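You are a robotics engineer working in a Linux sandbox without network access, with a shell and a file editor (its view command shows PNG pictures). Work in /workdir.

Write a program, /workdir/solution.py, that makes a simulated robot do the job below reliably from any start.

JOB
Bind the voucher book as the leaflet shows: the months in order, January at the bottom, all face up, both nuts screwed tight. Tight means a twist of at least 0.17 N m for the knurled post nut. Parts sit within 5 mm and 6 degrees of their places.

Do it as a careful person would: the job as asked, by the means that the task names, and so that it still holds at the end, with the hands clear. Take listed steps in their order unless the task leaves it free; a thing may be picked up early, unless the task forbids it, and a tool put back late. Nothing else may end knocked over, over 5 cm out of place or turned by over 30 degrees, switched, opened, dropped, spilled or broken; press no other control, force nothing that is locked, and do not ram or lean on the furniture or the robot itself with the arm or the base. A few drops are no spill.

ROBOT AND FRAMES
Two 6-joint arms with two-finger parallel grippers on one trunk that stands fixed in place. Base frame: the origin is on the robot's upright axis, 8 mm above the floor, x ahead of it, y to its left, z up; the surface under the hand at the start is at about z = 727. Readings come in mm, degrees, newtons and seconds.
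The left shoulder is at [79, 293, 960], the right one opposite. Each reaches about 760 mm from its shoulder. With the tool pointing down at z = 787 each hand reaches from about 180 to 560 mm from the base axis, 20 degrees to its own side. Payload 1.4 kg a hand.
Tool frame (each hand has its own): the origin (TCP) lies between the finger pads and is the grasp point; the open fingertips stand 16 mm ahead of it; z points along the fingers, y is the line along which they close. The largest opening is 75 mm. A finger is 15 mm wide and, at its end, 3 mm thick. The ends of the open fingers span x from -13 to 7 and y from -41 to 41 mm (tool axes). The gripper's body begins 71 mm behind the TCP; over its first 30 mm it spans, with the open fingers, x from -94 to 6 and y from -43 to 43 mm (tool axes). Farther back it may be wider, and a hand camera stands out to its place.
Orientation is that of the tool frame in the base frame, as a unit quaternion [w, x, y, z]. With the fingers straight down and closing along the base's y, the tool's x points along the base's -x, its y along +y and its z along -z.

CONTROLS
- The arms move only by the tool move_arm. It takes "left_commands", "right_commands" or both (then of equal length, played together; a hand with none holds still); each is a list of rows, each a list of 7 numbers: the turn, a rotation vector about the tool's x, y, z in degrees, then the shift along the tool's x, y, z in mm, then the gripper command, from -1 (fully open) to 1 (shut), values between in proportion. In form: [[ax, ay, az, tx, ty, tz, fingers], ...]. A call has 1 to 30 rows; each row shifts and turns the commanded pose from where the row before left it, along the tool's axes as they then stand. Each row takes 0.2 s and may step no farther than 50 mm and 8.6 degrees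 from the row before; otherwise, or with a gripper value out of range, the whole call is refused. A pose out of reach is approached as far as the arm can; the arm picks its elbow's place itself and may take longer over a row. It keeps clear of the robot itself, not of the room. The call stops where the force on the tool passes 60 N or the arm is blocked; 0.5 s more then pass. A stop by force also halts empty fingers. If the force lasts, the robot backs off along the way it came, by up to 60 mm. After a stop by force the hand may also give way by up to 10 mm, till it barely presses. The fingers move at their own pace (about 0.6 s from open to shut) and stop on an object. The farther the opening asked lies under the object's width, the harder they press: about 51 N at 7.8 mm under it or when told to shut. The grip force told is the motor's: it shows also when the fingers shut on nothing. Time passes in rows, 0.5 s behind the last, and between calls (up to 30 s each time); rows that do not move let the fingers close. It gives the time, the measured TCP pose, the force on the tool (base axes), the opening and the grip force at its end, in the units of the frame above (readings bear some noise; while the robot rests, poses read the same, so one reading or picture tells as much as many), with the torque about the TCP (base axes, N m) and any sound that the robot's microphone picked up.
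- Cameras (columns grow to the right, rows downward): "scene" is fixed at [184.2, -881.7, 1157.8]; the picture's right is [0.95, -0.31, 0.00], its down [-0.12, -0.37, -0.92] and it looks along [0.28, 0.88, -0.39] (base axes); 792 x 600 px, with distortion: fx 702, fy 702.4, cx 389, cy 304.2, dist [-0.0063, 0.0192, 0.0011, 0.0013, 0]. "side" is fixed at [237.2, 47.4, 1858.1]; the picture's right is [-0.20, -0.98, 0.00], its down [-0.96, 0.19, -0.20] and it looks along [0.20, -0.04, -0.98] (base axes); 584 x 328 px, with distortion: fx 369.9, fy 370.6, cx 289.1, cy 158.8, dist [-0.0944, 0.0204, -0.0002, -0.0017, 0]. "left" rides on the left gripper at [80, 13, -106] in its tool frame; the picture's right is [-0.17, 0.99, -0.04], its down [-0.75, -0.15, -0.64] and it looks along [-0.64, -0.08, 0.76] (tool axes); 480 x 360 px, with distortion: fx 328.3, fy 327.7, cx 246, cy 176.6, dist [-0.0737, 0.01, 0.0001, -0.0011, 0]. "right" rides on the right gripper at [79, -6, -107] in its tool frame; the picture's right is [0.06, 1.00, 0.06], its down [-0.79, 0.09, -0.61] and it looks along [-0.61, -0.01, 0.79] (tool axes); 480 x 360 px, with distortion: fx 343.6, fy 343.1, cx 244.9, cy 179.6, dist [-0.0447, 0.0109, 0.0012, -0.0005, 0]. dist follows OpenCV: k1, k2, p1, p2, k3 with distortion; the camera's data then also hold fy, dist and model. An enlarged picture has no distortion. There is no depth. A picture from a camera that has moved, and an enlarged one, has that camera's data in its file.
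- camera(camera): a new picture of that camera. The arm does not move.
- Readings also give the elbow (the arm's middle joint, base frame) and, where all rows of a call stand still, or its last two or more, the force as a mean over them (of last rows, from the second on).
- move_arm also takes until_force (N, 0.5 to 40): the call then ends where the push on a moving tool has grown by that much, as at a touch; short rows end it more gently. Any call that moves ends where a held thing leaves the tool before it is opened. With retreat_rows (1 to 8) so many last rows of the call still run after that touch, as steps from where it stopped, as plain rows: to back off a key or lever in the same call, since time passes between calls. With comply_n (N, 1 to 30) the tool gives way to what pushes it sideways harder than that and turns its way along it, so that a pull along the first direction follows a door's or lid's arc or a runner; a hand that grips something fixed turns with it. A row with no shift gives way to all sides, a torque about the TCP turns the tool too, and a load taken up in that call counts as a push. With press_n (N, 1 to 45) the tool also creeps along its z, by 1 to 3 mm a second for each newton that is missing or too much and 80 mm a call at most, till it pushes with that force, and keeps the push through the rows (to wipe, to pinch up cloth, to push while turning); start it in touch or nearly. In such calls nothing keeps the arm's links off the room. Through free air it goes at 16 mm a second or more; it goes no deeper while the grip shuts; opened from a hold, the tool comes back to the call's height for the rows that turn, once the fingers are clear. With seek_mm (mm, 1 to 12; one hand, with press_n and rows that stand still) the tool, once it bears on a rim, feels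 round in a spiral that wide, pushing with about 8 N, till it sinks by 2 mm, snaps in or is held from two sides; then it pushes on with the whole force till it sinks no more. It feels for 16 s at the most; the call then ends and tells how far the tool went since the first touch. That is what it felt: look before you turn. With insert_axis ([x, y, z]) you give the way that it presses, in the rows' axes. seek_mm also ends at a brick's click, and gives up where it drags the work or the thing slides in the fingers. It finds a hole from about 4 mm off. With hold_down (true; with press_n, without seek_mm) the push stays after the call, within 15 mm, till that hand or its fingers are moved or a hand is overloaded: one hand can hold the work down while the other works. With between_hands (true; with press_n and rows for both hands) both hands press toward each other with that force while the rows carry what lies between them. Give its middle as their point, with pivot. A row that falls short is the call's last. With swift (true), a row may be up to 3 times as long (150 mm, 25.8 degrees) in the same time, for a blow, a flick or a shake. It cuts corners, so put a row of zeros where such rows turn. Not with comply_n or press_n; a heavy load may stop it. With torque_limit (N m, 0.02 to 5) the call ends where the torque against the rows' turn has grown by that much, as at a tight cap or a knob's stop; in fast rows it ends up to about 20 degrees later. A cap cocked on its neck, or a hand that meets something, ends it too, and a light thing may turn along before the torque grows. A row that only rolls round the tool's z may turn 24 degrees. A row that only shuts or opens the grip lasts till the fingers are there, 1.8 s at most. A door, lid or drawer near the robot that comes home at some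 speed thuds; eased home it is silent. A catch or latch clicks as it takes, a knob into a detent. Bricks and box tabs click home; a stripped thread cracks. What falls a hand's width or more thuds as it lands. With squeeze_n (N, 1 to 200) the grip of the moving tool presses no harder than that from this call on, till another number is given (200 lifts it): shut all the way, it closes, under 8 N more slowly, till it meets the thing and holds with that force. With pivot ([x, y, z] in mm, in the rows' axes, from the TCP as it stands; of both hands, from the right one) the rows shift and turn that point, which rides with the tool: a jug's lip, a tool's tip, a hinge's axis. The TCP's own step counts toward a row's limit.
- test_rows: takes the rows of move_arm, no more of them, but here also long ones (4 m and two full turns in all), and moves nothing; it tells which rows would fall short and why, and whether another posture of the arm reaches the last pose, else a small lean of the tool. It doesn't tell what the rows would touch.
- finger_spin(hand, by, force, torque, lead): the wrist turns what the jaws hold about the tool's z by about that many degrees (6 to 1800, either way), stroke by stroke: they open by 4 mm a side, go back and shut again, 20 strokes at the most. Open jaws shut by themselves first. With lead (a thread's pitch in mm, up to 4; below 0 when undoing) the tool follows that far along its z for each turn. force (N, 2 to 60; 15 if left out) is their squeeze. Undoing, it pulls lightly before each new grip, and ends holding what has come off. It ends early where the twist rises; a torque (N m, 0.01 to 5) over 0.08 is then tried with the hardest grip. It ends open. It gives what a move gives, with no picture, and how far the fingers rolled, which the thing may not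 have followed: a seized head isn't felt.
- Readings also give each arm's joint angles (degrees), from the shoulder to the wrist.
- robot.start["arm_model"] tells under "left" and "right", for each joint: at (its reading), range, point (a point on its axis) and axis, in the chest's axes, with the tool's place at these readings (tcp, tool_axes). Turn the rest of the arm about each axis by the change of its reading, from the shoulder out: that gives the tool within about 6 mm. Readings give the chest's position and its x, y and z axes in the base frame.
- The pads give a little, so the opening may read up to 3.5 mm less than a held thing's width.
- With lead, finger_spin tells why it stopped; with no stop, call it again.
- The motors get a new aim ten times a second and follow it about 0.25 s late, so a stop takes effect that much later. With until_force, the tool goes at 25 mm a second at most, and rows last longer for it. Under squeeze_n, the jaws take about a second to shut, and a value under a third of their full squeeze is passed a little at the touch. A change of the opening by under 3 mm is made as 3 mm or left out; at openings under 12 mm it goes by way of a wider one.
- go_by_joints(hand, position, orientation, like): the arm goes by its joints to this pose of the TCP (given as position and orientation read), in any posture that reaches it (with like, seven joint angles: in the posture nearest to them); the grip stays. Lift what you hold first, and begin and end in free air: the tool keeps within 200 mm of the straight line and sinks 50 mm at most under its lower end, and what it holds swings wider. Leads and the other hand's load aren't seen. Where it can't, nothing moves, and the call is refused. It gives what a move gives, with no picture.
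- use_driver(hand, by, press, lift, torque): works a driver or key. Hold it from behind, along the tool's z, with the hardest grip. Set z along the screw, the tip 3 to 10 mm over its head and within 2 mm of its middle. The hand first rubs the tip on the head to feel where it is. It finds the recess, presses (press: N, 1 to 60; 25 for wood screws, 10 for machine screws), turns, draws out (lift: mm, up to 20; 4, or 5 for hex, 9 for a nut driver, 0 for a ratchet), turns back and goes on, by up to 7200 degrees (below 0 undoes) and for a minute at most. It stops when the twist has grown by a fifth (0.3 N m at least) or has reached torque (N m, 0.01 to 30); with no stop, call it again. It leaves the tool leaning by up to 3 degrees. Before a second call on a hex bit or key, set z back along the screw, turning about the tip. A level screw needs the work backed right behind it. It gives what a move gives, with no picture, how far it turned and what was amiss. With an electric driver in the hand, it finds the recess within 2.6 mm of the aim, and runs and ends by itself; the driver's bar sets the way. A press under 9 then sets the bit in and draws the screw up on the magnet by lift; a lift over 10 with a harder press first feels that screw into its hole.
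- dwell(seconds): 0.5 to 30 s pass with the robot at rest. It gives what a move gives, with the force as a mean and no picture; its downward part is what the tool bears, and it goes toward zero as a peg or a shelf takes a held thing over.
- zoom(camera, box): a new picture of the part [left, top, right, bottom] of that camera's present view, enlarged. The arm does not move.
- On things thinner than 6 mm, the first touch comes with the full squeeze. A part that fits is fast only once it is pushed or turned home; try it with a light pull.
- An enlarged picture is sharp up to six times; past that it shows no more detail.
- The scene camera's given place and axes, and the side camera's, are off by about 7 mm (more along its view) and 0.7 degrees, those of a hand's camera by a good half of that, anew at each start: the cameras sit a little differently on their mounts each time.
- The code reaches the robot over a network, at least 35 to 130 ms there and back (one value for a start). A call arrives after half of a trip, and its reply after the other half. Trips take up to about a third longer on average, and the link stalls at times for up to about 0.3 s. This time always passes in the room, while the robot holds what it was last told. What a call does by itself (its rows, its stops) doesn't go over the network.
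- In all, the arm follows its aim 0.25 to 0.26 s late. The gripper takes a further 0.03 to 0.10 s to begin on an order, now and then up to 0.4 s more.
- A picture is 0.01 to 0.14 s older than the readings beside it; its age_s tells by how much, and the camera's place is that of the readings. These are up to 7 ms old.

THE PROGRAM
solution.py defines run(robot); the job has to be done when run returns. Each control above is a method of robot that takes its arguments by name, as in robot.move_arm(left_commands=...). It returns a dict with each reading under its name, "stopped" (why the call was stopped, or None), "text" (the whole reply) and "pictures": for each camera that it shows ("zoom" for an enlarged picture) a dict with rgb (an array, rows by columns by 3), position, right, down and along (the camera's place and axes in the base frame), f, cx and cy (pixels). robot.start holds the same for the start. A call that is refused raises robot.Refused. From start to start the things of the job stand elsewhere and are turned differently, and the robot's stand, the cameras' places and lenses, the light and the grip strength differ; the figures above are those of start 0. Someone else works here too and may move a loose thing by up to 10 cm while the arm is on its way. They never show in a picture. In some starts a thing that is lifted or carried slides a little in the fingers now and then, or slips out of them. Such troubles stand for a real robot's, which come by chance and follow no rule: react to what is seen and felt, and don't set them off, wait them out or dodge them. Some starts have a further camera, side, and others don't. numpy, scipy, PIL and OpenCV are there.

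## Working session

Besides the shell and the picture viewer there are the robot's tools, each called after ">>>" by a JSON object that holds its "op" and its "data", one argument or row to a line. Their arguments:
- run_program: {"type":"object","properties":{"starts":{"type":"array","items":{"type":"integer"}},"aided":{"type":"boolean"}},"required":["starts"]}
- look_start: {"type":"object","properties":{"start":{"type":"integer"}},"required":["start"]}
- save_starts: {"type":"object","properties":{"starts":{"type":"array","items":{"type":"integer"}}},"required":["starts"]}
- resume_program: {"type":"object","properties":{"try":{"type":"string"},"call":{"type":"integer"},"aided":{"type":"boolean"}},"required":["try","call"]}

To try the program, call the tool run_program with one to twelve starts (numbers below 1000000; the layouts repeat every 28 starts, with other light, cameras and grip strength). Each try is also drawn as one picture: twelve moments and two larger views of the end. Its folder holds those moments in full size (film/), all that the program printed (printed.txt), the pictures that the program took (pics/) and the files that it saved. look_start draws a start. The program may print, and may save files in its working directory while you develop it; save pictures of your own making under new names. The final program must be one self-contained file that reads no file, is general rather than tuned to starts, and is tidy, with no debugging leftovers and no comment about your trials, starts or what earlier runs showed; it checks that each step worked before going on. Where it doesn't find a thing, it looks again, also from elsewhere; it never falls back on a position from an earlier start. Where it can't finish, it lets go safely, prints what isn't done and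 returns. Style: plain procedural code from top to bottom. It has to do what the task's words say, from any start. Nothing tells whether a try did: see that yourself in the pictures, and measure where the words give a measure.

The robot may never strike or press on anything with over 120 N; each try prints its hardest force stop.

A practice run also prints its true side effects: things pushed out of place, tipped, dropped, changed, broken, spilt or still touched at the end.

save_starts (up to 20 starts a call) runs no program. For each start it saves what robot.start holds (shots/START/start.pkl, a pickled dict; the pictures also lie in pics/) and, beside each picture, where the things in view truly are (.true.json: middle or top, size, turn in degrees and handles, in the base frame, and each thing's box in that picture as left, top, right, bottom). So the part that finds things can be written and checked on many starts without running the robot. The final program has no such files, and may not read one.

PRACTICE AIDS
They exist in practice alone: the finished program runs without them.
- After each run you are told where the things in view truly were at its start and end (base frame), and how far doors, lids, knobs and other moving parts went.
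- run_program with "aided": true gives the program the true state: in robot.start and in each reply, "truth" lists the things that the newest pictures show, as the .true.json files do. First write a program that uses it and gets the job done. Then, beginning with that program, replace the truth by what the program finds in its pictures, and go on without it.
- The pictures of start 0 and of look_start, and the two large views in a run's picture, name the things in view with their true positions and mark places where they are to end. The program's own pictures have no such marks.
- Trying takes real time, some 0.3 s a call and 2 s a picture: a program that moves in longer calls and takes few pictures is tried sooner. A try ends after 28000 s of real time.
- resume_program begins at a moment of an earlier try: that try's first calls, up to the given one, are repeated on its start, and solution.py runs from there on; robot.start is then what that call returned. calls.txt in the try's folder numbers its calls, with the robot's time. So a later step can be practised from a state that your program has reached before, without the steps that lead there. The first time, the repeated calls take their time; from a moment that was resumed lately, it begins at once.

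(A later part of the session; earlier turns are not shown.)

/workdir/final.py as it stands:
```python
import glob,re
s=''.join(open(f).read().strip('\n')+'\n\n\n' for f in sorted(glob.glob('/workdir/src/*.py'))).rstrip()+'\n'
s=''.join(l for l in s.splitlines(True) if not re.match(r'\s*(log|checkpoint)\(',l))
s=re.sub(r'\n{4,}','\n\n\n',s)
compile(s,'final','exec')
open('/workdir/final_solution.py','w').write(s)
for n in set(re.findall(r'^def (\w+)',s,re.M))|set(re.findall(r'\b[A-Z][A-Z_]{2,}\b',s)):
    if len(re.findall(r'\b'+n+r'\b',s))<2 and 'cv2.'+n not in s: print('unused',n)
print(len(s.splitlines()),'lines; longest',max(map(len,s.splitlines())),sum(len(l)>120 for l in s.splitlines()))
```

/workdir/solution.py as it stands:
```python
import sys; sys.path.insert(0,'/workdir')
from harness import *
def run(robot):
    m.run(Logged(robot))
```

>>> {"op": "run_program", "data": {
  "starts": [20,21,22,23,24,25,26,27,84,89,93,100]
}}

```text
start 20: the program ran to its end; ended at 1702 s after 1106 calls; force stops 0; side effects: none; picture: runs/058_start20/film.png
truly, at the start (base frame, mm): voucher book back middle [522.0, 82.0, 799.0], turned -108.0 degrees; january receipt bundle middle [561.0, -88.0, 745.0], turned -89.0 degrees; february receipt bundle middle [666.0, 481.0, 745.0], turned -96.0 degrees; march receipt bundle middle [413.0, -294.0, 745.0], turned -70.0 degrees; april receipt bundle middle [496.0, 262.0, 745.0], turned -66.0 degrees; may receipt bundle middle [717.0, -249.0, 745.0], turned -84.0 degrees; june receipt bundle middle [432.0, 444.0, 745.0], turned -104.0 degrees; july receipt bundle middle [343.0, -68.0, 745.0], turned -55.0 degrees; august receipt bundle middle [660.0, 287.0, 745.0], turned -76.0 degrees;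 september receipt bundle middle [377.0, 255.0, 745.0], turned -66.0 degrees; october receipt bundle middle [526.0, -262.0, 745.0], turned -107.0 degrees; november receipt bundle middle [543.0, 425.0, 745.0], turned -103.0 degrees; december receipt bundle middle [655.0, -66.0, 745.0], turned -76.0 degrees; voucher book cover middle [623.0, 91.0, 755.0], turned -86.0 degrees; clamp bar middle [688.0, 96.0, 757.0], turned -90.0 degrees; knurled post nut middle [395.0, 158.0, 748.0], turned -100.0 degrees
truly, at the end (base frame, mm): voucher book back middle [321.0, 106.0, 799.0], turned -102.0 degrees; january receipt bundle middle [324.0, 108.0, 751.0], turned -102.0 degrees; february receipt bundle middle [324.0, 107.0, 759.0], turned -102.0 degrees; march receipt bundle middle [325.0, 106.0, 766.0], turned -102.0 degrees; april receipt bundle middle [324.0, 108.0, 774.0], turned -102.0 degrees; may receipt bundle middle [324.0, 107.0, 781.0], turned -102.0 degrees; june receipt bundle middle [324.0, 105.0, 788.0], turned -103.0 degrees; july receipt bundle middle [324.0, 108.0, 796.0], turned -103.0 degrees; august receipt bundle middle [324.0, 107.0, 803.0], turned -102.0 degrees; september receipt bundle middle [325.0, 105.0, 811.0], turned -102.0 degrees; october receipt bundle middle [324.0, 107.0, 818.0], turned -102.0 degrees; november receipt bundle middle [324.0, 107.0, 826.0], turned -102.0 degrees; december receipt bundle middle [325.0, 104.0, 833.0], turned -102.0 degrees; voucher book cover middle [321.0, 109.0, 839.0], turned -102.0 degrees; clamp bar middle [337.0, 105.0, 844.0], turned -102.0 degrees; knurled post nut middle [346.0, 141.0, 854.0], turned -125.0 degrees
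The book is bound; the first nut took 0.79 N m and the second nut took 0.46 N m

start 21: the program ran to its end; ended at 2335 s after 1200 calls; force stops 0; side effects: none; picture: runs/058_start21/film.png
truly, at the start (base frame, mm): voucher book back middle [519.0, 97.0, 789.0], turned -73.0 degrees; january receipt bundle middle [556.0, -79.0, 730.0], turned -83.0 degrees; february receipt bundle middle [614.0, 466.0, 730.0], turned -73.0 degrees; march receipt bundle middle [469.0, -260.0, 730.0], turned -93.0 degrees; april receipt bundle middle [517.0, 291.0, 730.0], turned -85.0 degrees; may receipt bundle middle [709.0, -273.0, 730.0], turned -102.0 degrees; june receipt bundle middle [336.0, 432.0, 730.0], turned -79.0 degrees; july receipt bundle middle [386.0, -65.0, 730.0], turned -103.0 degrees; august receipt bundle middle [616.0, 294.0, 730.0], turned -74.0 degrees; september receipt bundle middle [381.0, 227.0, 730.0], turned -110.0 degrees; october receipt bundle middle [568.0, -247.0, 730.0], turned -82.0 degrees; november receipt bundle middle [495.0, 454.0, 730.0], turned -59.0 degrees; december receipt bundle middle [651.0, -81.0, 730.0], turned -82.0 degrees; voucher book cover middle [611.0, 107.0, 740.0], turned -70.0 degrees; clamp bar middle [679.0, 115.0, 742.0], turned 97.0 degrees; knurled post nut middle [436.0, 89.0, 734.0], turned -111.0 degrees
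truly, at the end (base frame, mm): voucher book back middle [286.0, 66.0, 789.0], turned -121.0 degrees; january receipt bundle middle [288.0, 67.0, 738.0], turned -121.0 degrees; february receipt bundle middle [289.0, 66.0, 746.0], turned -121.0 degrees; march receipt bundle middle [289.0, 65.0, 754.0], turned -122.0 degrees; april receipt bundle middle [287.0, 68.0, 762.0], turned -122.0 degrees; may receipt bundle middle [289.0, 68.0, 770.0], turned -122.0 degrees; june receipt bundle middle [289.0, 64.0, 778.0], turned -122.0 degrees; july receipt bundle middle [286.0, 67.0, 786.0], turned -122.0 degrees; august receipt bundle middle [288.0, 67.0, 794.0], turned -122.0 degrees; september receipt bundle middle [289.0, 65.0, 802.0], turned -121.0 degrees; october receipt bundle middle [287.0, 68.0, 811.0], turned -121.0 degrees; november receipt bundle middle [289.0, 68.0, 819.0], turned -121.0 degrees; december receipt bundle middle [289.0, 66.0, 827.0], turned -121.0 degrees; voucher book cover middle [288.0, 68.0, 833.0], turned -121.0 degrees; clamp bar middle [303.0, 58.0, 839.0], turned 59.0 degrees; knurled post nut middle [282.0, 24.0, 850.0], turned -87.0 degrees
The book is bound; the first nut took 1.00 N m and the second nut took 0.95 N m

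start 22: the program ran to its end; ended at 1478 s after 934 calls; force stops 0; side effects: none; picture: runs/058_start22/film.png
truly, at the start (base frame, mm): voucher book back middle [511.0, 165.0, 786.0], turned -78.0 degrees; january receipt bundle middle [586.0, -7.0, 730.0], turned -76.0 degrees; february receipt bundle middle [693.0, 492.0, 730.0], turned -109.0 degrees; march receipt bundle middle [417.0, -159.0, 730.0], turned -76.0 degrees; april receipt bundle middle [516.0, 360.0, 730.0], turned -78.0 degrees; may receipt bundle middle [736.0, -169.0, 730.0], turned -51.0 degrees; june receipt bundle middle [340.0, 502.0, 730.0], turned -109.0 degrees; july receipt bundle middle [487.0, -34.0, 730.0], turned -74.0 degrees; august receipt bundle middle [609.0, 346.0, 730.0], turned -83.0 degrees; september receipt bundle middle [408.0, 349.0, 730.0], turned -87.0 degrees; october receipt bundle middle [619.0, -195.0, 730.0], turned -84.0 degrees; november receipt bundle middle [501.0, 550.0, 730.0], turned -76.0 degrees; december receipt bundle middle [685.0, 19.0, 730.0], turned -58.0 degrees; voucher book cover middle [611.0, 189.0, 740.0], turned 95.0 degrees; clamp bar middle [677.0, 216.0, 742.0], turned -68.0 degrees; knurled post nut middle [377.0, 183.0, 733.0], turned -78.0 degrees
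truly, at the end (base frame, mm): voucher book back middle [302.0, 80.0, 786.0], turned -123.0 degrees; january receipt bundle middle [301.0, 82.0, 737.0], turned -123.0 degrees; february receipt bundle middle [303.0, 82.0, 745.0], turned -123.0 degrees; march receipt bundle middle [304.0, 81.0, 753.0], turned -123.0 degrees; april receipt bundle middle [301.0, 83.0, 760.0], turned -123.0 degrees; may receipt bundle middle [304.0, 83.0, 768.0], turned -122.0 degrees; june receipt bundle middle [304.0, 80.0, 776.0], turned -124.0 degrees; july receipt bundle middle [302.0, 82.0, 784.0], turned -124.0 degrees; august receipt bundle middle [304.0, 82.0, 791.0], turned -123.0 degrees; september receipt bundle middle [305.0, 80.0, 799.0], turned -123.0 degrees; october receipt bundle middle [302.0, 82.0, 807.0], turned -123.0 degrees; november receipt bundle middle [304.0, 83.0, 814.0], turned -124.0 degrees; december receipt bundle middle [305.0, 81.0, 822.0], turned -124.0 degrees; voucher book cover middle [303.0, 82.0, 828.0], turned -124.0 degrees; clamp bar middle [318.0, 73.0, 834.0], turned -123.0 degrees; knurled post nut middle [297.0, 41.0, 844.0], turned -36.0 degrees
The book is bound; the first nut took 0.53 N m and the second nut took 0.44 N m

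start 23: the program ran to its end; ended at 1381 s after 847 calls; force stops 0; side effects: none; picture: runs/058_start23/film.png
truly, at the start (base frame, mm): voucher book back middle [482.0, 132.0, 802.0], turned -91.0 degrees; january receipt bundle middle [552.0, -51.0, 742.0], turned -79.0 degrees; february receipt bundle middle [575.0, 534.0, 742.0], turned -51.0 degrees; march receipt bundle middle [480.0, -248.0, 742.0], turned -73.0 degrees; april receipt bundle middle [488.0, 318.0, 742.0], turned -80.0 degrees; may receipt bundle middle [704.0, -225.0, 742.0], turned -84.0 degrees; june receipt bundle middle [270.0, 330.0, 742.0], turned -109.0 degrees; july receipt bundle middle [353.0, -55.0, 742.0], turned -112.0 degrees; august receipt bundle middle [598.0, 346.0, 742.0], turned -79.0 degrees; september receipt bundle middle [393.0, 324.0, 742.0], turned -80.0 degrees; october receipt bundle middle [610.0, -241.0, 742.0], turned -83.0 degrees; november receipt bundle middle [460.0, 485.0, 742.0], turned -80.0 degrees; december receipt bundle middle [669.0, -45.0, 742.0], turned -87.0 degrees; voucher book cover middle [583.0, 186.0, 751.0], turned 79.0 degrees; clamp bar middle [653.0, 183.0, 753.0], turned 85.0 degrees; knurled post nut middle [362.0, 197.0, 745.0], turned -65.0 degrees
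truly, at the end (base frame, mm): voucher book back middle [295.0, 33.0, 802.0], turned -120.0 degrees; january receipt bundle middle [294.0, 34.0, 749.0], turned -121.0 degrees; february receipt bundle middle [296.0, 34.0, 757.0], turned -121.0 degrees; march receipt bundle middle [297.0, 32.0, 766.0], turned -121.0 degrees; april receipt bundle middle [295.0, 34.0, 774.0], turned -121.0 degrees; may receipt bundle middle [297.0, 35.0, 782.0], turned -121.0 degrees; june receipt bundle middle [297.0, 31.0, 791.0], turned -121.0 degrees; july receipt bundle middle [294.0, 34.0, 799.0], turned -121.0 degrees; august receipt bundle middle [298.0, 35.0, 808.0], turned -121.0 degrees; september receipt bundle middle [298.0, 33.0, 816.0], turned -121.0 degrees; october receipt bundle middle [294.0, 35.0, 824.0], turned -120.0 degrees; november receipt bundle middle [297.0, 36.0, 833.0], turned -120.0 degrees; december receipt bundle middle [296.0, 33.0, 841.0], turned -120.0 degrees; voucher book cover middle [295.0, 35.0, 847.0], turned -120.0 degrees; clamp bar middle [312.0, 26.0, 854.0], turned 60.0 degrees; knurled post nut middle [291.0, -11.0, 865.0], turned -115.0 degrees
The book is bound; the first nut took 0.60 N m and the second nut took 0.76 N m

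start 24: the program ran to its end; ended at 1514 s after 889 calls; force stops 0; side effects: none; picture: runs/058_start24/film.png
truly, at the start (base frame, mm): voucher book back middle [499.0, -38.0, 793.0], turned -103.0 degrees; january receipt bundle middle [500.0, -227.0, 736.0], turned -99.0 degrees; february receipt bundle middle [719.0, 272.0, 736.0], turned -111.0 degrees; march receipt bundle middle [342.0, -410.0, 736.0], turned -67.0 degrees; april receipt bundle middle [566.0, 138.0, 736.0], turned -91.0 degrees; may receipt bundle middle [607.0, -426.0, 736.0], turned -110.0 degrees; june receipt bundle middle [364.0, 254.0, 736.0], turned -102.0 degrees; july receipt bundle middle [395.0, -246.0, 736.0], turned -119.0 degrees; august receipt bundle middle [673.0, 75.0, 736.0], turned -99.0 degrees; september receipt bundle middle [439.0, 156.0, 736.0], turned -90.0 degrees; october receipt bundle middle [467.0, -423.0, 736.0], turned -104.0 degrees; november receipt bundle middle [568.0, 326.0, 736.0], turned -73.0 degrees; december receipt bundle middle [626.0, -232.0, 736.0], turned -109.0 degrees; voucher book cover middle [594.0, -77.0, 745.0], turned 82.0 degrees; clamp bar middle [661.0, -87.0, 747.0], turned -102.0 degrees; knurled post nut middle [377.0, 5.0, 739.0], turned -138.0 degrees
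truly, at the end (base frame, mm): voucher book back middle [293.0, 92.0, 793.0], turned -142.0 degrees; january receipt bundle middle [293.0, 93.0, 743.0], turned -142.0 degrees; february receipt bundle middle [296.0, 93.0, 751.0], turned -142.0 degrees; march receipt bundle middle [295.0, 90.0, 758.0], turned -142.0 degrees; april receipt bundle middle [293.0, 93.0, 766.0], turned -142.0 degrees; may receipt bundle middle [296.0, 92.0, 774.0], turned -142.0 degrees; june receipt bundle middle [294.0, 89.0, 782.0], turned -142.0 degrees; july receipt bundle middle [292.0, 93.0, 790.0], turned -142.0 degrees; august receipt bundle middle [295.0, 92.0, 798.0], turned -142.0 degrees; september receipt bundle middle [294.0, 90.0, 806.0], turned -142.0 degrees; october receipt bundle middle [293.0, 94.0, 813.0], turned -142.0 degrees; november receipt bundle middle [295.0, 92.0, 821.0], turned -142.0 degrees; december receipt bundle middle [294.0, 90.0, 829.0], turned -142.0 degrees; voucher book cover middle [294.0, 93.0, 835.0], turned -142.0 degrees; clamp bar middle [305.0, 80.0, 841.0], turned -142.0 degrees; knurled post nut middle [275.0, 55.0, 852.0], turned 45.0 degrees
The book is bound; the first nut took 0.52 N m and the second nut took 0.49 N m

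start 25: the program ran to its end; ended at 1418 s after 880 calls; force stops 0; side effects: none; picture: runs/058_start25/film.png
truly, at the start (base frame, mm): voucher book back middle [480.0, 169.0, 801.0], turned -85.0 degrees; january receipt bundle middle [545.0, 12.0, 744.0], turned -76.0 degrees; february receipt bundle middle [536.0, 579.0, 744.0], turned -77.0 degrees; march receipt bundle middle [364.0, -133.0, 744.0], turned -71.0 degrees; april receipt bundle middle [462.0, 363.0, 744.0], turned -80.0 degrees; may receipt bundle middle [696.0, -173.0, 744.0], turned -56.0 degrees; june receipt bundle middle [259.0, 484.0, 744.0], turned -43.0 degrees; july receipt bundle middle [441.0, -48.0, 744.0], turned -76.0 degrees; august receipt bundle middle [562.0, 390.0, 744.0], turned -59.0 degrees; september receipt bundle middle [273.0, 258.0, 744.0], turned -89.0 degrees; october receipt bundle middle [583.0, -214.0, 744.0], turned -73.0 degrees; november receipt bundle middle [443.0, 539.0, 744.0], turned -84.0 degrees; december receipt bundle middle [641.0, 21.0, 744.0], turned -63.0 degrees; voucher book cover middle [587.0, 177.0, 754.0], turned -94.0 degrees; clamp bar middle [663.0, 176.0, 755.0], turned 81.0 degrees; knurled post nut middle [384.0, 184.0, 747.0], turned -100.0 degrees
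truly, at the end (base frame, mm): voucher book back middle [368.0, 303.0, 801.0], turned -75.0 degrees; january receipt bundle middle [366.0, 302.0, 751.0], turned -75.0 degrees; february receipt bundle middle [367.0, 304.0, 759.0], turned -75.0 degrees; march receipt bundle middle [366.0, 304.0, 766.0], turned -75.0 degrees; april receipt bundle middle [367.0, 304.0, 774.0], turned -75.0 degrees; may receipt bundle middle [367.0, 303.0, 782.0], turned -76.0 degrees; june receipt bundle middle [366.0, 304.0, 790.0], turned -75.0 degrees; july receipt bundle middle [367.0, 302.0, 798.0], turned -75.0 degrees; august receipt bundle middle [367.0, 304.0, 806.0], turned -76.0 degrees; september receipt bundle middle [365.0, 304.0, 814.0], turned -75.0 degrees; october receipt bundle middle [366.0, 303.0, 822.0], turned -75.0 degrees; november receipt bundle middle [366.0, 304.0, 830.0], turned -75.0 degrees; december receipt bundle middle [365.0, 304.0, 837.0], turned -75.0 degrees; voucher book cover middle [368.0, 306.0, 843.0], turned -75.0 degrees; clamp bar middle [384.0, 310.0, 849.0], turned 105.0 degrees; knurled post nut middle [395.0, 272.0, 860.0], turned 102.0 degrees
The book is bound; the first nut took 0.38 N m and the second nut took 0.51 N m

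start 26: the program ran to its end; ended at 1700 s after 1044 calls; force stops 0; side effects: none; picture: runs/058_start26/film.png
truly, at the start (base frame, mm): voucher book back middle [515.0, 122.0, 799.0], turned -69.0 degrees; january receipt bundle middle [578.0, -51.0, 742.0], turned -82.0 degrees; february receipt bundle middle [726.0, 465.0, 742.0], turned -45.0 degrees; march receipt bundle middle [409.0, -247.0, 742.0], turned -57.0 degrees; april receipt bundle middle [513.0, 343.0, 742.0], turned -78.0 degrees; may receipt bundle middle [712.0, -212.0, 742.0], turned -90.0 degrees; june receipt bundle middle [342.0, 478.0, 742.0], turned -63.0 degrees; july receipt bundle middle [428.0, -81.0, 742.0], turned -53.0 degrees; august receipt bundle middle [603.0, 381.0, 742.0], turned -78.0 degrees; september receipt bundle middle [382.0, 234.0, 742.0], turned -45.0 degrees; october receipt bundle middle [614.0, -210.0, 742.0], turned -90.0 degrees; november receipt bundle middle [490.0, 500.0, 742.0], turned -83.0 degrees; december receipt bundle middle [669.0, -29.0, 742.0], turned -77.0 degrees; voucher book cover middle [620.0, 187.0, 751.0], turned -97.0 degrees; clamp bar middle [682.0, 188.0, 753.0], turned -93.0 degrees; knurled post nut middle [378.0, 124.0, 745.0], turned -118.0 degrees
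truly, at the end (base frame, mm): voucher book back middle [277.0, 132.0, 799.0], turned -140.0 degrees; january receipt bundle middle [274.0, 135.0, 749.0], turned -140.0 degrees; february receipt bundle middle [277.0, 135.0, 757.0], turned -140.0 degrees; march receipt bundle middle [278.0, 134.0, 764.0], turned -140.0 degrees; april receipt bundle middle [275.0, 135.0, 772.0], turned -140.0 degrees; may receipt bundle middle [278.0, 135.0, 780.0], turned -140.0 degrees; june receipt bundle middle [278.0, 134.0, 788.0], turned -140.0 degrees; july receipt bundle middle [275.0, 134.0, 796.0], turned -140.0 degrees; august receipt bundle middle [277.0, 135.0, 804.0], turned -140.0 degrees; september receipt bundle middle [278.0, 134.0, 812.0], turned -140.0 degrees; october receipt bundle middle [275.0, 135.0, 819.0], turned -140.0 degrees; november receipt bundle middle [277.0, 136.0, 827.0], turned -140.0 degrees; december receipt bundle middle [278.0, 134.0, 835.0], turned -140.0 degrees; voucher book cover middle [278.0, 134.0, 841.0], turned -140.0 degrees; clamp bar middle [289.0, 120.0, 847.0], turned -140.0 degrees; knurled post nut middle [260.0, 95.0, 858.0], turned -163.0 degrees
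The book is bound; the first nut took 0.30 N m and the second nut took 0.40 N m

start 27: the program ran to its end; ended at 1598 s after 963 calls; force stops 0; side effects: none; picture: runs/058_start27/film.png
truly, at the start (base frame, mm): voucher book back middle [496.0, 32.0, 799.0], turned -107.0 degrees; january receipt bundle middle [535.0, -142.0, 738.0], turned -88.0 degrees; february receipt bundle middle [646.0, 420.0, 738.0], turned -84.0 degrees; march receipt bundle middle [438.0, -335.0, 738.0], turned -85.0 degrees; april receipt bundle middle [533.0, 232.0, 738.0], turned -89.0 degrees; may receipt bundle middle [640.0, -357.0, 738.0], turned -99.0 degrees; june receipt bundle middle [385.0, 420.0, 738.0], turned -117.0 degrees; july receipt bundle middle [395.0, -158.0, 738.0], turned -60.0 degrees; august receipt bundle middle [634.0, 225.0, 738.0], turned -82.0 degrees; september receipt bundle middle [410.0, 234.0, 738.0], turned -115.0 degrees; october receipt bundle middle [538.0, -312.0, 738.0], turned -92.0 degrees; november receipt bundle middle [513.0, 442.0, 738.0], turned -91.0 degrees; december receipt bundle middle [626.0, -143.0, 738.0], turned -89.0 degrees; voucher book cover middle [603.0, 25.0, 747.0], turned 78.0 degrees; clamp bar middle [665.0, 24.0, 749.0], turned 80.0 degrees; knurled post nut middle [361.0, 114.0, 741.0], turned -85.0 degrees
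truly, at the end (base frame, mm): voucher book back middle [287.0, 21.0, 799.0], turned -125.0 degrees; january receipt bundle middle [288.0, 23.0, 745.0], turned -124.0 degrees; february receipt bundle middle [289.0, 21.0, 753.0], turned -124.0 degrees; march receipt bundle middle [290.0, 20.0, 762.0], turned -124.0 degrees; april receipt bundle middle [287.0, 22.0, 770.0], turned -125.0 degrees; may receipt bundle middle [290.0, 22.0, 779.0], turned -125.0 degrees; june receipt bundle middle [289.0, 19.0, 787.0], turned -125.0 degrees; july receipt bundle middle [288.0, 23.0, 796.0], turned -125.0 degrees; august receipt bundle middle [289.0, 22.0, 804.0], turned -125.0 degrees; september receipt bundle middle [290.0, 20.0, 812.0], turned -125.0 degrees; october receipt bundle middle [288.0, 23.0, 821.0], turned -125.0 degrees; november receipt bundle middle [290.0, 22.0, 829.0], turned -125.0 degrees; december receipt bundle middle [290.0, 19.0, 838.0], turned -125.0 degrees; voucher book cover middle [288.0, 23.0, 844.0], turned -125.0 degrees; clamp bar middle [304.0, 11.0, 850.0], turned 55.0 degrees; knurled post nut middle [328.0, 47.0, 862.0], turned 144.0 degrees
The book is bound; the first nut took 0.55 N m and the second nut took 0.65 N m

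start 84: the program ran to its end; ended at 1740 s after 1028 calls; force stops 0; side effects: none; picture: runs/058_start84/film.png
truly, at the start (base frame, mm): voucher book back middle [532.0, 39.0, 789.0], turned -81.0 degrees; january receipt bundle middle [549.0, -152.0, 731.0], turned -89.0 degrees; february receipt bundle middle [784.0, 309.0, 731.0], turned -117.0 degrees; march receipt bundle middle [374.0, -357.0, 731.0], turned -118.0 degrees; april receipt bundle middle [525.0, 247.0, 731.0], turned -89.0 degrees; may receipt bundle middle [635.0, -344.0, 731.0], turned -99.0 degrees; june receipt bundle middle [460.0, 419.0, 731.0], turned -87.0 degrees; july receipt bundle middle [333.0, -126.0, 731.0], turned -65.0 degrees; august receipt bundle middle [661.0, 198.0, 731.0], turned -92.0 degrees; september receipt bundle middle [392.0, 225.0, 731.0], turned -82.0 degrees; october receipt bundle middle [515.0, -381.0, 731.0], turned -122.0 degrees; november receipt bundle middle [652.0, 400.0, 731.0], turned -86.0 degrees; december receipt bundle middle [656.0, -147.0, 731.0], turned -88.0 degrees; voucher book cover middle [644.0, 3.0, 741.0], turned 98.0 degrees; clamp bar middle [711.0, 19.0, 743.0], turned -85.0 degrees; knurled post nut middle [400.0, 37.0, 734.0], turned -120.0 degrees
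truly, at the end (base frame, mm): voucher book back middle [303.0, 76.0, 789.0], turned -123.0 degrees; january receipt bundle middle [304.0, 76.0, 738.0], turned -124.0 degrees; february receipt bundle middle [306.0, 76.0, 746.0], turned -124.0 degrees; march receipt bundle middle [306.0, 73.0, 754.0], turned -124.0 degrees; april receipt bundle middle [305.0, 77.0, 762.0], turned -124.0 degrees; may receipt bundle middle [306.0, 77.0, 770.0], turned -124.0 degrees; june receipt bundle middle [306.0, 73.0, 778.0], turned -124.0 degrees; july receipt bundle middle [305.0, 77.0, 786.0], turned -124.0 degrees; august receipt bundle middle [306.0, 77.0, 794.0], turned -124.0 degrees; september receipt bundle middle [305.0, 73.0, 802.0], turned -124.0 degrees; october receipt bundle middle [305.0, 76.0, 810.0], turned -123.0 degrees; november receipt bundle middle [306.0, 77.0, 818.0], turned -123.0 degrees; december receipt bundle middle [306.0, 74.0, 826.0], turned -123.0 degrees; voucher book cover middle [304.0, 78.0, 832.0], turned -124.0 degrees; clamp bar middle [320.0, 68.0, 838.0], turned -124.0 degrees; knurled post nut middle [342.0, 101.0, 849.0], turned -48.0 degrees
The book is bound; the first nut took 0.63 N m and the second nut took 0.64 N m

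start 89: the program ran to its end; ended at 1567 s after 1035 calls; force stops 0; side effects: none; picture: runs/058_start89/film.png
truly, at the start (base frame, mm): voucher book back middle [467.0, 197.0, 803.0], turned -85.0 degrees; january receipt bundle middle [557.0, 25.0, 746.0], turned -74.0 degrees; february receipt bundle middle [509.0, 590.0, 746.0], turned -74.0 degrees; march receipt bundle middle [484.0, -212.0, 746.0], turned -92.0 degrees; april receipt bundle middle [480.0, 417.0, 746.0], turned -75.0 degrees; may receipt bundle middle [731.0, -124.0, 746.0], turned -61.0 degrees; june receipt bundle middle [313.0, 536.0, 746.0], turned -84.0 degrees; july receipt bundle middle [380.0, -21.0, 746.0], turned -61.0 degrees; august receipt bundle middle [583.0, 366.0, 746.0], turned -77.0 degrees; september receipt bundle middle [292.0, 307.0, 746.0], turned -44.0 degrees; october receipt bundle middle [618.0, -162.0, 746.0], turned -99.0 degrees; november receipt bundle middle [415.0, 586.0, 746.0], turned -76.0 degrees; december receipt bundle middle [654.0, 29.0, 746.0], turned -73.0 degrees; voucher book cover middle [601.0, 174.0, 755.0], turned -78.0 degrees; clamp bar middle [657.0, 196.0, 757.0], turned -71.0 degrees; knurled post nut middle [369.0, 211.0, 749.0], turned -88.0 degrees
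truly, at the end (base frame, mm): voucher book back middle [301.0, 144.0, 803.0], turned -98.0 degrees; january receipt bundle middle [302.0, 144.0, 753.0], turned -98.0 degrees; february receipt bundle middle [304.0, 145.0, 760.0], turned -98.0 degrees; march receipt bundle middle [305.0, 142.0, 768.0], turned -97.0 degrees; april receipt bundle middle [302.0, 144.0, 776.0], turned -98.0 degrees; may receipt bundle middle [303.0, 144.0, 784.0], turned -98.0 degrees; june receipt bundle middle [305.0, 141.0, 792.0], turned -98.0 degrees; july receipt bundle middle [303.0, 144.0, 800.0], turned -98.0 degrees; august receipt bundle middle [304.0, 145.0, 808.0], turned -98.0 degrees; september receipt bundle middle [305.0, 142.0, 815.0], turned -98.0 degrees; october receipt bundle middle [303.0, 144.0, 823.0], turned -97.0 degrees; november receipt bundle middle [304.0, 145.0, 831.0], turned -98.0 degrees; december receipt bundle middle [304.0, 141.0, 839.0], turned -97.0 degrees; voucher book cover middle [301.0, 145.0, 845.0], turned -98.0 degrees; clamp bar middle [318.0, 143.0, 851.0], turned -98.0 degrees; knurled post nut middle [313.0, 105.0, 862.0], turned -175.0 degrees
The book is bound; the first nut took 0.40 N m and the second nut took 0.46 N m

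start 93: the program ran to its end; ended at 1614 s after 995 calls; force stops 0; side effects: none; picture: runs/058_start93/film.png
truly, at the start (base frame, mm): voucher book back middle [514.0, 120.0, 797.0], turned -69.0 degrees; january receipt bundle middle [585.0, -68.0, 741.0], turned -87.0 degrees; february receipt bundle middle [664.0, 489.0, 741.0], turned -91.0 degrees; march receipt bundle middle [471.0, -252.0, 741.0], turned -80.0 degrees; april receipt bundle middle [535.0, 290.0, 741.0], turned -97.0 degrees; may receipt bundle middle [748.0, -226.0, 741.0], turned -65.0 degrees; june receipt bundle middle [315.0, 420.0, 741.0], turned -83.0 degrees; july receipt bundle middle [411.0, -61.0, 741.0], turned -113.0 degrees; august receipt bundle middle [661.0, 303.0, 741.0], turned -89.0 degrees; september receipt bundle middle [431.0, 294.0, 741.0], turned -92.0 degrees; october receipt bundle middle [618.0, -271.0, 741.0], turned -69.0 degrees; november receipt bundle middle [445.0, 466.0, 741.0], turned -81.0 degrees; december receipt bundle middle [684.0, -57.0, 741.0], turned -81.0 degrees; voucher book cover middle [623.0, 115.0, 751.0], turned 120.0 degrees; clamp bar middle [676.0, 158.0, 753.0], turned 114.0 degrees; knurled post nut middle [409.0, 189.0, 744.0], turned -109.0 degrees
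truly, at the end (base frame, mm): voucher book back middle [328.0, 229.0, 797.0], turned -99.0 degrees; january receipt bundle middle [332.0, 232.0, 748.0], turned -99.0 degrees; february receipt bundle middle [332.0, 231.0, 755.0], turned -99.0 degrees; march receipt bundle middle [332.0, 228.0, 763.0], turned -99.0 degrees; april receipt bundle middle [332.0, 232.0, 771.0], turned -99.0 degrees; may receipt bundle middle [332.0, 231.0, 779.0], turned -99.0 degrees; june receipt bundle middle [333.0, 229.0, 787.0], turned -99.0 degrees; july receipt bundle middle [332.0, 232.0, 794.0], turned -99.0 degrees; august receipt bundle middle [332.0, 231.0, 802.0], turned -99.0 degrees; september receipt bundle middle [333.0, 229.0, 810.0], turned -100.0 degrees; october receipt bundle middle [331.0, 232.0, 818.0], turned -99.0 degrees; november receipt bundle middle [332.0, 230.0, 825.0], turned -99.0 degrees; december receipt bundle middle [332.0, 228.0, 833.0], turned -99.0 degrees; voucher book cover middle [329.0, 232.0, 839.0], turned -99.0 degrees; clamp bar middle [345.0, 230.0, 845.0], turned 81.0 degrees; knurled post nut middle [352.0, 267.0, 855.0], turned -179.0 degrees
The book is bound; the first nut took 0.44 N m and the second nut took 0.47 N m

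start 100: the program ran to its end; ended at 1717 s after 1019 calls; force stops 0; side effects: none; picture: runs/058_start100/film.png
truly, at the start (base frame, mm): voucher book back middle [516.0, -92.0, 791.0], turned -94.0 degrees; january receipt bundle middle [481.0, -271.0, 734.0], turned -100.0 degrees; february receipt bundle middle [784.0, 162.0, 734.0], turned -100.0 degrees; march receipt bundle middle [257.0, -397.0, 734.0], turned -96.0 degrees; april receipt bundle middle [572.0, 98.0, 734.0], turned -116.0 degrees; may receipt bundle middle [538.0, -490.0, 734.0], turned -111.0 degrees; june receipt bundle middle [404.0, 309.0, 734.0], turned -73.0 degrees; july receipt bundle middle [339.0, -236.0, 734.0], turned -91.0 degrees; august receipt bundle middle [670.0, 80.0, 734.0], turned -104.0 degrees; september receipt bundle middle [401.0, 111.0, 734.0], turned -109.0 degrees; october receipt bundle middle [365.0, -449.0, 734.0], turned -125.0 degrees; november receipt bundle middle [542.0, 287.0, 734.0], turned -105.0 degrees; december receipt bundle middle [616.0, -239.0, 734.0], turned -113.0 degrees; voucher book cover middle [614.0, -65.0, 744.0], turned -102.0 degrees; clamp bar middle [681.0, -68.0, 746.0], turned -95.0 degrees; knurled post nut middle [449.0, -73.0, 737.0], turned -125.0 degrees
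truly, at the end (base frame, mm): voucher book back middle [335.0, 168.0, 791.0], turned -125.0 degrees; january receipt bundle middle [337.0, 170.0, 741.0], turned -125.0 degrees; february receipt bundle middle [338.0, 170.0, 749.0], turned -125.0 degrees; march receipt bundle middle [338.0, 165.0, 757.0], turned -125.0 degrees; april receipt bundle middle [338.0, 169.0, 764.0], turned -125.0 degrees; may receipt bundle middle [339.0, 168.0, 772.0], turned -125.0 degrees; june receipt bundle middle [339.0, 166.0, 780.0], turned -125.0 degrees; july receipt bundle middle [338.0, 170.0, 788.0], turned -125.0 degrees; august receipt bundle middle [338.0, 168.0, 796.0], turned -125.0 degrees; september receipt bundle middle [338.0, 165.0, 803.0], turned -125.0 degrees; october receipt bundle middle [337.0, 169.0, 811.0], turned -125.0 degrees; november receipt bundle middle [338.0, 169.0, 819.0], turned -125.0 degrees; december receipt bundle middle [338.0, 165.0, 827.0], turned -125.0 degrees; voucher book cover middle [335.0, 170.0, 833.0], turned -125.0 degrees; clamp bar middle [350.0, 161.0, 838.0], turned -125.0 degrees; knurled post nut middle [328.0, 128.0, 849.0], turned 160.0 degrees
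The book is bound; the first nut took 0.44 N m and the second nut took 0.54 N m
```

```bash
cd /workdir; ./B '058*' | cut -c1-420; ./T '058*' | cut -c1-200
```

```text
runs/058_start100 5138
 2 the held thing left the tool; the commanded;
Jan:bindlx2 Feb:pushlx5 Aug:pushlx2 
runs/058_start20 5146
 1 the held thing left the tool; the commanded; 1 the fingers missed December; 2 the fingers missed bar;
Feb:carrylx2 May:pushrx2 Jun:bindlx2 Aug:pushlx2 Dec:pushrx2 bar:pushlx3 
runs/058_start21 6962
 2 the held thing left the tool; the commanded; 1 August wasn't where it had been; 2 the held thing left the tool; the commanded;
Feb:pushlx2 Mar:pushrx2 Mar:draglx2 Mar:carrylx2 May:pushrx2 Sep:bindlx2 Dec:pushrx2 
runs/058_start22 5156
 4 the held thing left the tool; the commanded;
Jan:carrylx2 Oct:pushrx2 Nov:bindlx2 
runs/058_start23 4276

Dec:pushrx2 
runs/058_start24 4510
 1 the held thing left the tool; the commanded;
Jan:bindlx2 Mar:bindlx2 Aug:pushlx2 
runs/058_start25 5151
 1 the held thing left the tool; the commanded;
May:pushrx3 
runs/058_start26 9039
 3 the held thing left the tool; the commanded;
Apr:bindlx3 May:pushrx3 Jul:bindlx2 Nov:bindlx2 Dec:carrylx2 
runs/058_start27 5141
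 1 the fingers missed second nut;
Feb:pushlx2 Feb:carrylx2 May:pushrx2 Dec:pushrx2 sec:bindlx2 
runs/058_start84 8629
 1 cover sits badly in the fingers;
Feb:pushlx2 Feb:carrylx2 May:pushrx2 Aug:pushlx2 Dec:pushrx2 cov:bindlx2 
runs/058_start89 6580
 1 the held thing left the tool; the commanded; 1 the fingers missed May; 2 the held thing left the tool; the commanded;
Jan:bindlx2 May:pushrx6 Aug:bindlx2 
runs/058_start93 4141
 2 the held thing left the tool; the commanded;
Aug:pushlx2 Dec:pushrx2 bar:bindlx2 
058_start100
  g23.0 f59 3/24/-5 3/26/13 4/26/16 4/26/44 4/24/44
  g22.4 f59 4/24/-4 4/26/31 4/25/54
058_start20
  g22.3 f57 3/25/-8 3/24/28 3/25/79
  g22.1 f57 3/22/-12 3/21/20 3/22/46
058_start21
  g24.4 f59 3/23/-6 2/24/36 2/23/100
  g24.4 f60 2/24/-7 2/23/28 2/20/95
058_start22
  g22.7 f60 3/24/6 3/22/29 4/19/23 5/18/5 6/15/21 6/15/53
  g22.6 f61 3/23/-10 3/19/15 4/20/44 5/18/42
058_start23
  g24.8 f57 3/22/2 3/20/32 2/19/60
  g24.8 f57 2/20/-5 3/18/13 3/17/37 3/15/39 3/17/76
058_start24
  g23.5 f53 3/26/10 3/24/21 2/24/52
  g23.2 f53 3/24/-3 3/24/22 2/25/42 2/22/49
058_start25
  g23.4 f52 3/24/-7 3/24/22 3/23/38 4/23/36
  g22.8 f52 3/22/4 3/21/51
058_start26
  g23.2 f52 3/24/5 3/26/29 2/24/24 2/22/29 2/20/29 2/21/25 2/22/30
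  g23.0 f53 3/26/-4 3/26/40 2/26/37 2/23/38
058_start27
  g24.5 f55 2/23/-2 2/21/19 3/19/37 4/19/55
  g24.5 f55 2/20/1 2/15/14 2/16/32 3/16/65
058_start84
  g24.2 f51 3/23/-7 3/22/11 3/22/14 3/22/63
  g23.5 f51 3/24/-8 3/22/19 3/23/18 3/21/64
058_start89
  g22.6 f57 4/25/-2 4/24/6 3/25/12 3/22/13 3/22/38 4/19/40 5/17/26
  g23.3 f56 2/23/5 3/25/13 3/24/15 3/23/24 4/21/16 5/20/6 5/17/24 6/14/44 6/12/46
058_start93
  g22.4 f58 4/27/-4 4/24/18 4/24/20 4/22/44 6/18/33
  g22.7 f59 3/25/8 3/24/16 3/24/13 4/23/34 5/21/18 6/18/17 6/15/20 7/14/47
```

```bash
cd /workdir && ls runs/058_start26/film; python - <<'F'
import cv2,glob
for f in sorted(glob.glob('/workdir/runs/058_start26/film/*'))[-3:]: print(f,cv2.imread(f).shape if f.endswith('png') else '')
F
```

```text
00_0s.png
01_49s.png
02_85s.png
03_182s.png
04_262s.png
05_412s.png
06_574s.png
07_843s.png
08_984s.png
09_1222s.png
10_1429s.png
11_1700s.png
/workdir/runs/058_start26/film/09_1222s.png (400, 640, 3)
/workdir/runs/058_start26/film/10_1429s.png (400, 640, 3)
/workdir/runs/058_start26/film/11_1700s.png (400, 640, 3)
```

View /workdir/runs/058_start26/film.png

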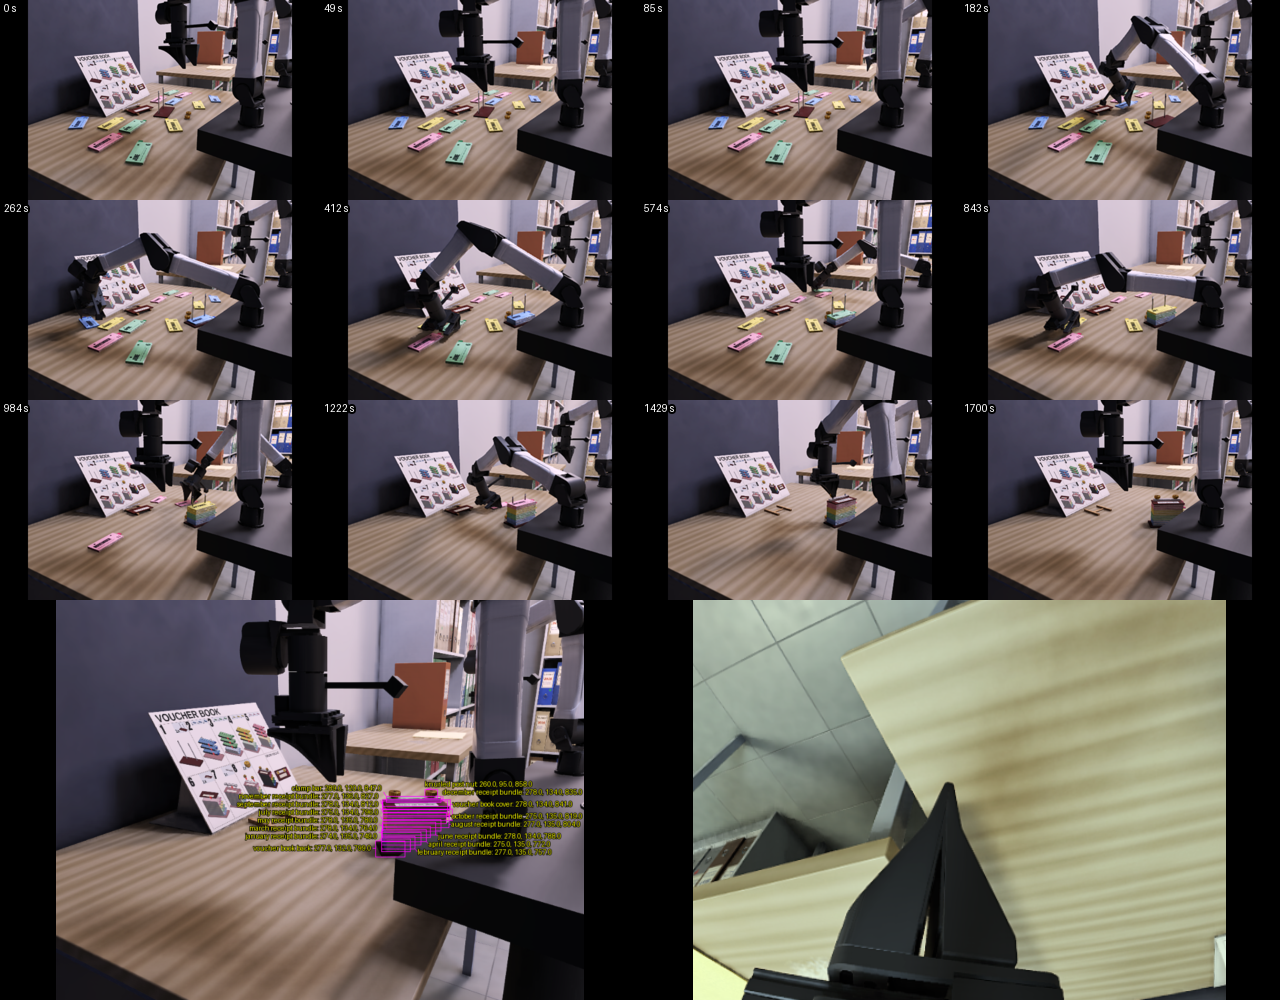

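```bash
cd /workdir; for r in runs/058*; do echo $r $(date -r $r/ck0.pkl +%H:%M) $(date -r $r/log.txt +%H:%M) $(date -r $r/film.png +%H:%M); done; uptime; nproc; python final.py; cp final_solution.py solution.py; grep -n "log\b\|checkpoint\|open(\|pickle\|start [0-9]" solution.py; python -m pyflakes solution.py 2>&1 | head; grep -n "#" solution.py | grep -v "# ----"
```

```text
runs/058_start100 22:04 23:30 00:00
runs/058_start20 22:03 23:29 00:00
runs/058_start21 22:04 00:00 00:00
runs/058_start22 22:02 23:28 00:00
runs/058_start23 22:02 23:14 00:00
runs/058_start24 22:03 23:18 00:00
runs/058_start25 22:02 23:28 00:00
runs/058_start26 22:03 00:34 00:00
runs/058_start27 22:04 23:30 00:00
runs/058_start84 22:02 00:26 00:00
runs/058_start89 22:04 23:54 00:00
runs/058_start93 22:03 23:12 00:00
 05:20:57 up 1 day, 11:01,  0 users,  load average: 0.02, 0.02, 0.00
2
unused run
1972 lines; longest 144 34
351:                   tone=np.log(picture["rgb"].astype(np.float32) + 40) * 1.15)
556:    face, tabs = np.log(np.median(face, 0) + 10), np.log(np.array([np.median(tab, 0) for tab in tabs]) + 10)
844:    tones = np.float32(np.log(colours(pictures, frame(None, middle), level_grid((0, 0, 0), half, half, cell)) + 20))
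python3.13: No module named pyflakes
29:# The parts at their nominal size; the common scale is measured. An "edge" is the bar on its narrow side.
41:# The arm.
51:# A nut is tight at 0.17 N m. The joints' friction blurs the twist less, the more readings it is a mean of.
261:        # A call ends at the first row that falls short.
508:    # A side face that is too narrow to resolve draws the edge toward its middle.
537:    # The long sides of the bar match at many heights, so its ends and holes count for more.
780:    # The rack's rails are shaped like the bar's narrow side, but are browner than the table.
804:        # Brass that mirrors a lamp loses its colour, so a clear outline is enough for a nut.
1138:        # Drawing its top along tips the bar over, where a push on its side would slide it.
1208:        # The fingers' sloping rear edge rides up on a part, unless they stand steeply.
1236:    # Where many pushes haven't freed a part, its neighbours are in the way.
1310:        # The leaflet's white margin looks like the bar's narrow side.
1526:        # Leaning fingers that are pushed tip first can wedge on the table.
1541:    # The edges of the stack under the bar match too, so the pose that moved least is preferred.
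1687:    # A part that slips here is on the posts already and is best left to slide down them.
1818:    # Pressed any harder, the fingers would slide down the nut onto the bar.
```

```bash
cd /workdir && python - <<'F'
import ast
t=ast.parse(open('final_solution.py').read())
import builtins
top={n.name for n in t.body if isinstance(n,ast.FunctionDef)}|{x.id for n in t.body if isinstance(n,ast.Assign) for x in ast.walk(n) if isinstance(x,ast.Name)}|{(a.asname or a.name) for n in t.body if isinstance(n,(ast.Import,ast.ImportFrom)) for a in n.names}|set(dir(builtins))
for f in t.body:
    if isinstance(f,ast.FunctionDef):
        st={n.id for n in ast.walk(f) if isinstance(n,ast.Name) and isinstance(n.ctx,ast.Store)}|{a.arg for a in ast.walk(f) if isinstance(a,ast.arg)}|{g.name for g in ast.walk(f) if isinstance(g,ast.FunctionDef) and g is not f}
        ld={n.id for n in ast.walk(f) if isinstance(n,ast.Name) and isinstance(n.ctx,ast.Load)}
        if st-ld-{'_'}: print('unused',f.name,st-ld-{'_'})
        if ld-st-top: print('undefined',f.name,ld-st-top)
F
cat > solution.py <<'F'
import os, cv2
def run(robot):
    print(os.environ.get("OPENBLAS_NUM_THREADS"), os.environ.get("OMP_NUM_THREADS"), cv2.getNumThreads())
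F
```

```text
undefined attempt {'mishap'}
```

>>> {"op": "resume_program", "data": {
  "try": "058_start23",
  "call": 1
}}

```text
start 23: the program ran to its end; ended at 3 s after 0 calls; force stops 0; side effects: none; picture: runs/059_start23/film.png
truly, at the start (base frame, mm): voucher book back middle [482.0, 132.0, 802.0], turned -91.0 degrees; january receipt bundle middle [552.0, -51.0, 742.0], turned -79.0 degrees; february receipt bundle middle [575.0, 534.0, 742.0], turned -51.0 degrees; march receipt bundle middle [480.0, -248.0, 742.0], turned -73.0 degrees; april receipt bundle middle [488.0, 318.0, 742.0], turned -80.0 degrees; may receipt bundle middle [704.0, -225.0, 742.0], turned -84.0 degrees; june receipt bundle middle [270.0, 330.0, 742.0], turned -109.0 degrees; july receipt bundle middle [353.0, -55.0, 742.0], turned -112.0 degrees; august receipt bundle middle [598.0, 346.0, 742.0], turned -79.0 degrees; september receipt bundle middle [393.0, 324.0, 742.0], turned -80.0 degrees; october receipt bundle middle [610.0, -241.0, 742.0], turned -83.0 degrees; november receipt bundle middle [460.0, 485.0, 742.0], turned -80.0 degrees; december receipt bundle middle [669.0, -45.0, 742.0], turned -87.0 degrees; voucher book cover middle [583.0, 186.0, 751.0], turned 79.0 degrees; clamp bar middle [653.0, 183.0, 753.0], turned 85.0 degrees; knurled post nut middle [362.0, 197.0, 745.0], turned -65.0 degrees
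truly, at the end (base frame, mm): voucher book back middle [482.0, 132.0, 802.0], turned -91.0 degrees; january receipt bundle middle [552.0, -51.0, 742.0], turned -79.0 degrees; february receipt bundle middle [575.0, 534.0, 742.0], turned -51.0 degrees; march receipt bundle middle [480.0, -248.0, 742.0], turned -73.0 degrees; april receipt bundle middle [488.0, 318.0, 742.0], turned -80.0 degrees; may receipt bundle middle [704.0, -225.0, 742.0], turned -84.0 degrees; june receipt bundle middle [270.0, 330.0, 742.0], turned -109.0 degrees; july receipt bundle middle [353.0, -55.0, 742.0], turned -112.0 degrees; august receipt bundle middle [598.0, 346.0, 742.0], turned -79.0 degrees; september receipt bundle middle [393.0, 324.0, 742.0], turned -80.0 degrees; october receipt bundle middle [610.0, -241.0, 742.0], turned -83.0 degrees; november receipt bundle middle [460.0, 485.0, 742.0], turned -80.0 degrees; december receipt bundle middle [669.0, -45.0, 742.0], turned -87.0 degrees; voucher book cover middle [583.0, 186.0, 751.0], turned 79.0 degrees; clamp bar middle [653.0, 183.0, 753.0], turned 85.0 degrees; knurled post nut middle [362.0, 197.0, 745.0], turned -65.0 degrees
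1 1 2
```

```bash
cd /workdir && cp final_solution.py solution.py
```

```text
(no output)
```

```bash
cd /workdir && f(){ grep -v "^  #" runs/$1/log.txt | grep -B$3 -A$4 "$2" | cut -c1-130; echo =======; }; f 058_start21 "wasn't where" 12 14; f 058_start27 "missed second" 10 12; f 058_start84 "sits badly" 10 10
```

```text
SEEN second nut nut 0.96 [ 0.    0.    0.   -0.96 -0.74 -1.63]
STEP November carry left
STRADDLE [ 0.09  0.61 -0.26]
GRIP November left 53.1 2.4 [-0.11  0.23 -0.28] -0.26
GRIP AGAIN 55.3 2.6
CK 212 ('February',) 1353
SEEN September bundle 0.96 [-0.   -0.17 -0.08  0.58 -1.59  0.36]
STEP September carry left
STRADDLE [-0.23  0.21 -0.3 ]
GRIP September left 55.0 8.0 [-0.43  0.44 -0.24] 0.0
CK 224 ('February',) 1401
month costs [-0.36 -0.28 -0.27 -0.26 -0.27 -0.04  0.45  3.    0.85  0.62  1.04] 13
MISHAP August wasn't where it had been
CK 309 ('February',) 1618
SEEN February bundle 0.99 [ 0.01 -0.26  0.03  0.19 -0.15  1.56]
STEP February carry left
STRADDLE [ 0.05 -0.82 -3.27]
GRIP February left 55.7 6.0 [ 1.12  0.25 -4.56] -0.47
CK 321 ('February',) 1646
SEEN February bundle 0.98 [-0.13  0.14 -0.13 -0.87 -0.68  0.74]
STEP February bind left
STRADDLE [ 0.47 -0.11  0.31]
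GRIP February left 56.1 6.9 [ 0.82 -0.3   0.96] 0.42
HELD 0.9 [-0.73  0.11 -0.46  2.63 -0.12 -0.93]
HELD 0.96 [ 0.63 -0.2  -0.12 -0.23  0.18 -0.37]
TIPS [-2.08 -0.32 -1.92 -0.16] [0.46 0.84] 79.8
OVER [ 0.29 -0.01  2.91 -0.08  0.21  2.62]
=======
NUT 0.97 [-0.2  -0.11 -0.01] [-0.02 -0.03  3.95]
GAP -0.2
NUT 0.93 [ 0.02 -0.18 -0.66] [-0.05 -1.02  5.18]
TWIST [0.19, 0.37, 0.55] True
CK 860 ('second nut',) 3954
BOOK 0.98 [ 0.07  0.78 -1.5  -0.11 -1.26 -1.55]
SEEN second nut nut 0.93 [ 0.    0.    0.    4.88 -1.66 -0.8 ]
STEP second nut bind left
STRADDLE [ 0.21 -0.18  0.1 ]
GRIP second nut left 16.1 0.0 [ 0.47  1.13 -3.09] 0.0
MISHAP the fingers missed second nut
CK 870 ('second nut',) 3967
BOOK 0.98 [ 0.08  0.47 -0.16 -1.01 -1.15 -1.  ]
SEEN second nut nut 0.86 [ 0.    0.    0.   53.85  1.7  -0.69]
SEEN second nut nut 0.68 [ 0.    0.    0.    0.65 -1.59  0.85]
STEP second nut bind left
STRADDLE [ 0.4  -0.41  1.93]
GRIP second nut left 24.2 26.9 [-1.51 -0.29 -2.2 ] 0.0
NUT 0.98 [0.38 0.74 1.95] [0.73 0.38 1.32]
NUT 0.99 [-0.86 -0.16  2.05] [0.8  0.36 1.23]
TIP [ 0.64 -2.24  0.  ] 0.38
OVER [-0.25  0.29  3.86]
DOWN [ 0.23  0.75 -3.02] 7.2
=======
TIPS [-0.16  0.16 -0.48 -0.32] [0.75 0.75] 80.6
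OVER [ 0.35 -0.41  3.37  0.2  -0.33  3.54]
HELD 0.93 [-0.24  1.23 -0.05  0.05  0.03 -0.14]
DOWN [ 0.55 -2.15 -0.95  0.15 -1.91 -1.7 ]
HELD 0.84 [0.04 0.71 0.03 0.41 0.02 0.08]
TIPS [ 0.   -0.32  0.   -0.48] [0.77 0.78] 80.1
OVER [-0.11 -0.33  4.13  0.01 -0.4   3.86]
HELD 0.93 [ 0.12 -0.24  0.01 -0.37 -0.06 -0.14]
DOWN [-1.19  0.33 -3.58 -1.45  0.5  -2.56]
HELD 0.56 [-0.27 -0.18  0.09 -0.09 -0.03  0.02]
MISHAP cover sits badly in the fingers
CK 759 ('cover',) 2769
SEEN cover cover 0.95 [-0.83  0.25 -0.09 -0.03  0.6  -1.11]
STEP cover bind left
STRADDLE [ 0.68 -0.16  1.11]
GRIP cover left 57.2 11.3 [ 0.9  -0.16  1.22] 0.42
HELD 0.93 [ 0.69  0.2  -0.33  0.44 -0.08 -1.69]
HELD 0.81 [-0.53  0.83  0.18  0.68 -0.01  0.27]
TIPS [-0.64 -0.96 -0.96 -0.64] [0.7  0.77] 79.9
OVER [0.5  0.59 3.36 0.81 0.41 3.67]
HELD 0.91 [-0.06 -0.4  -0.06 -0.29  0.06 -0.14]
=======
```

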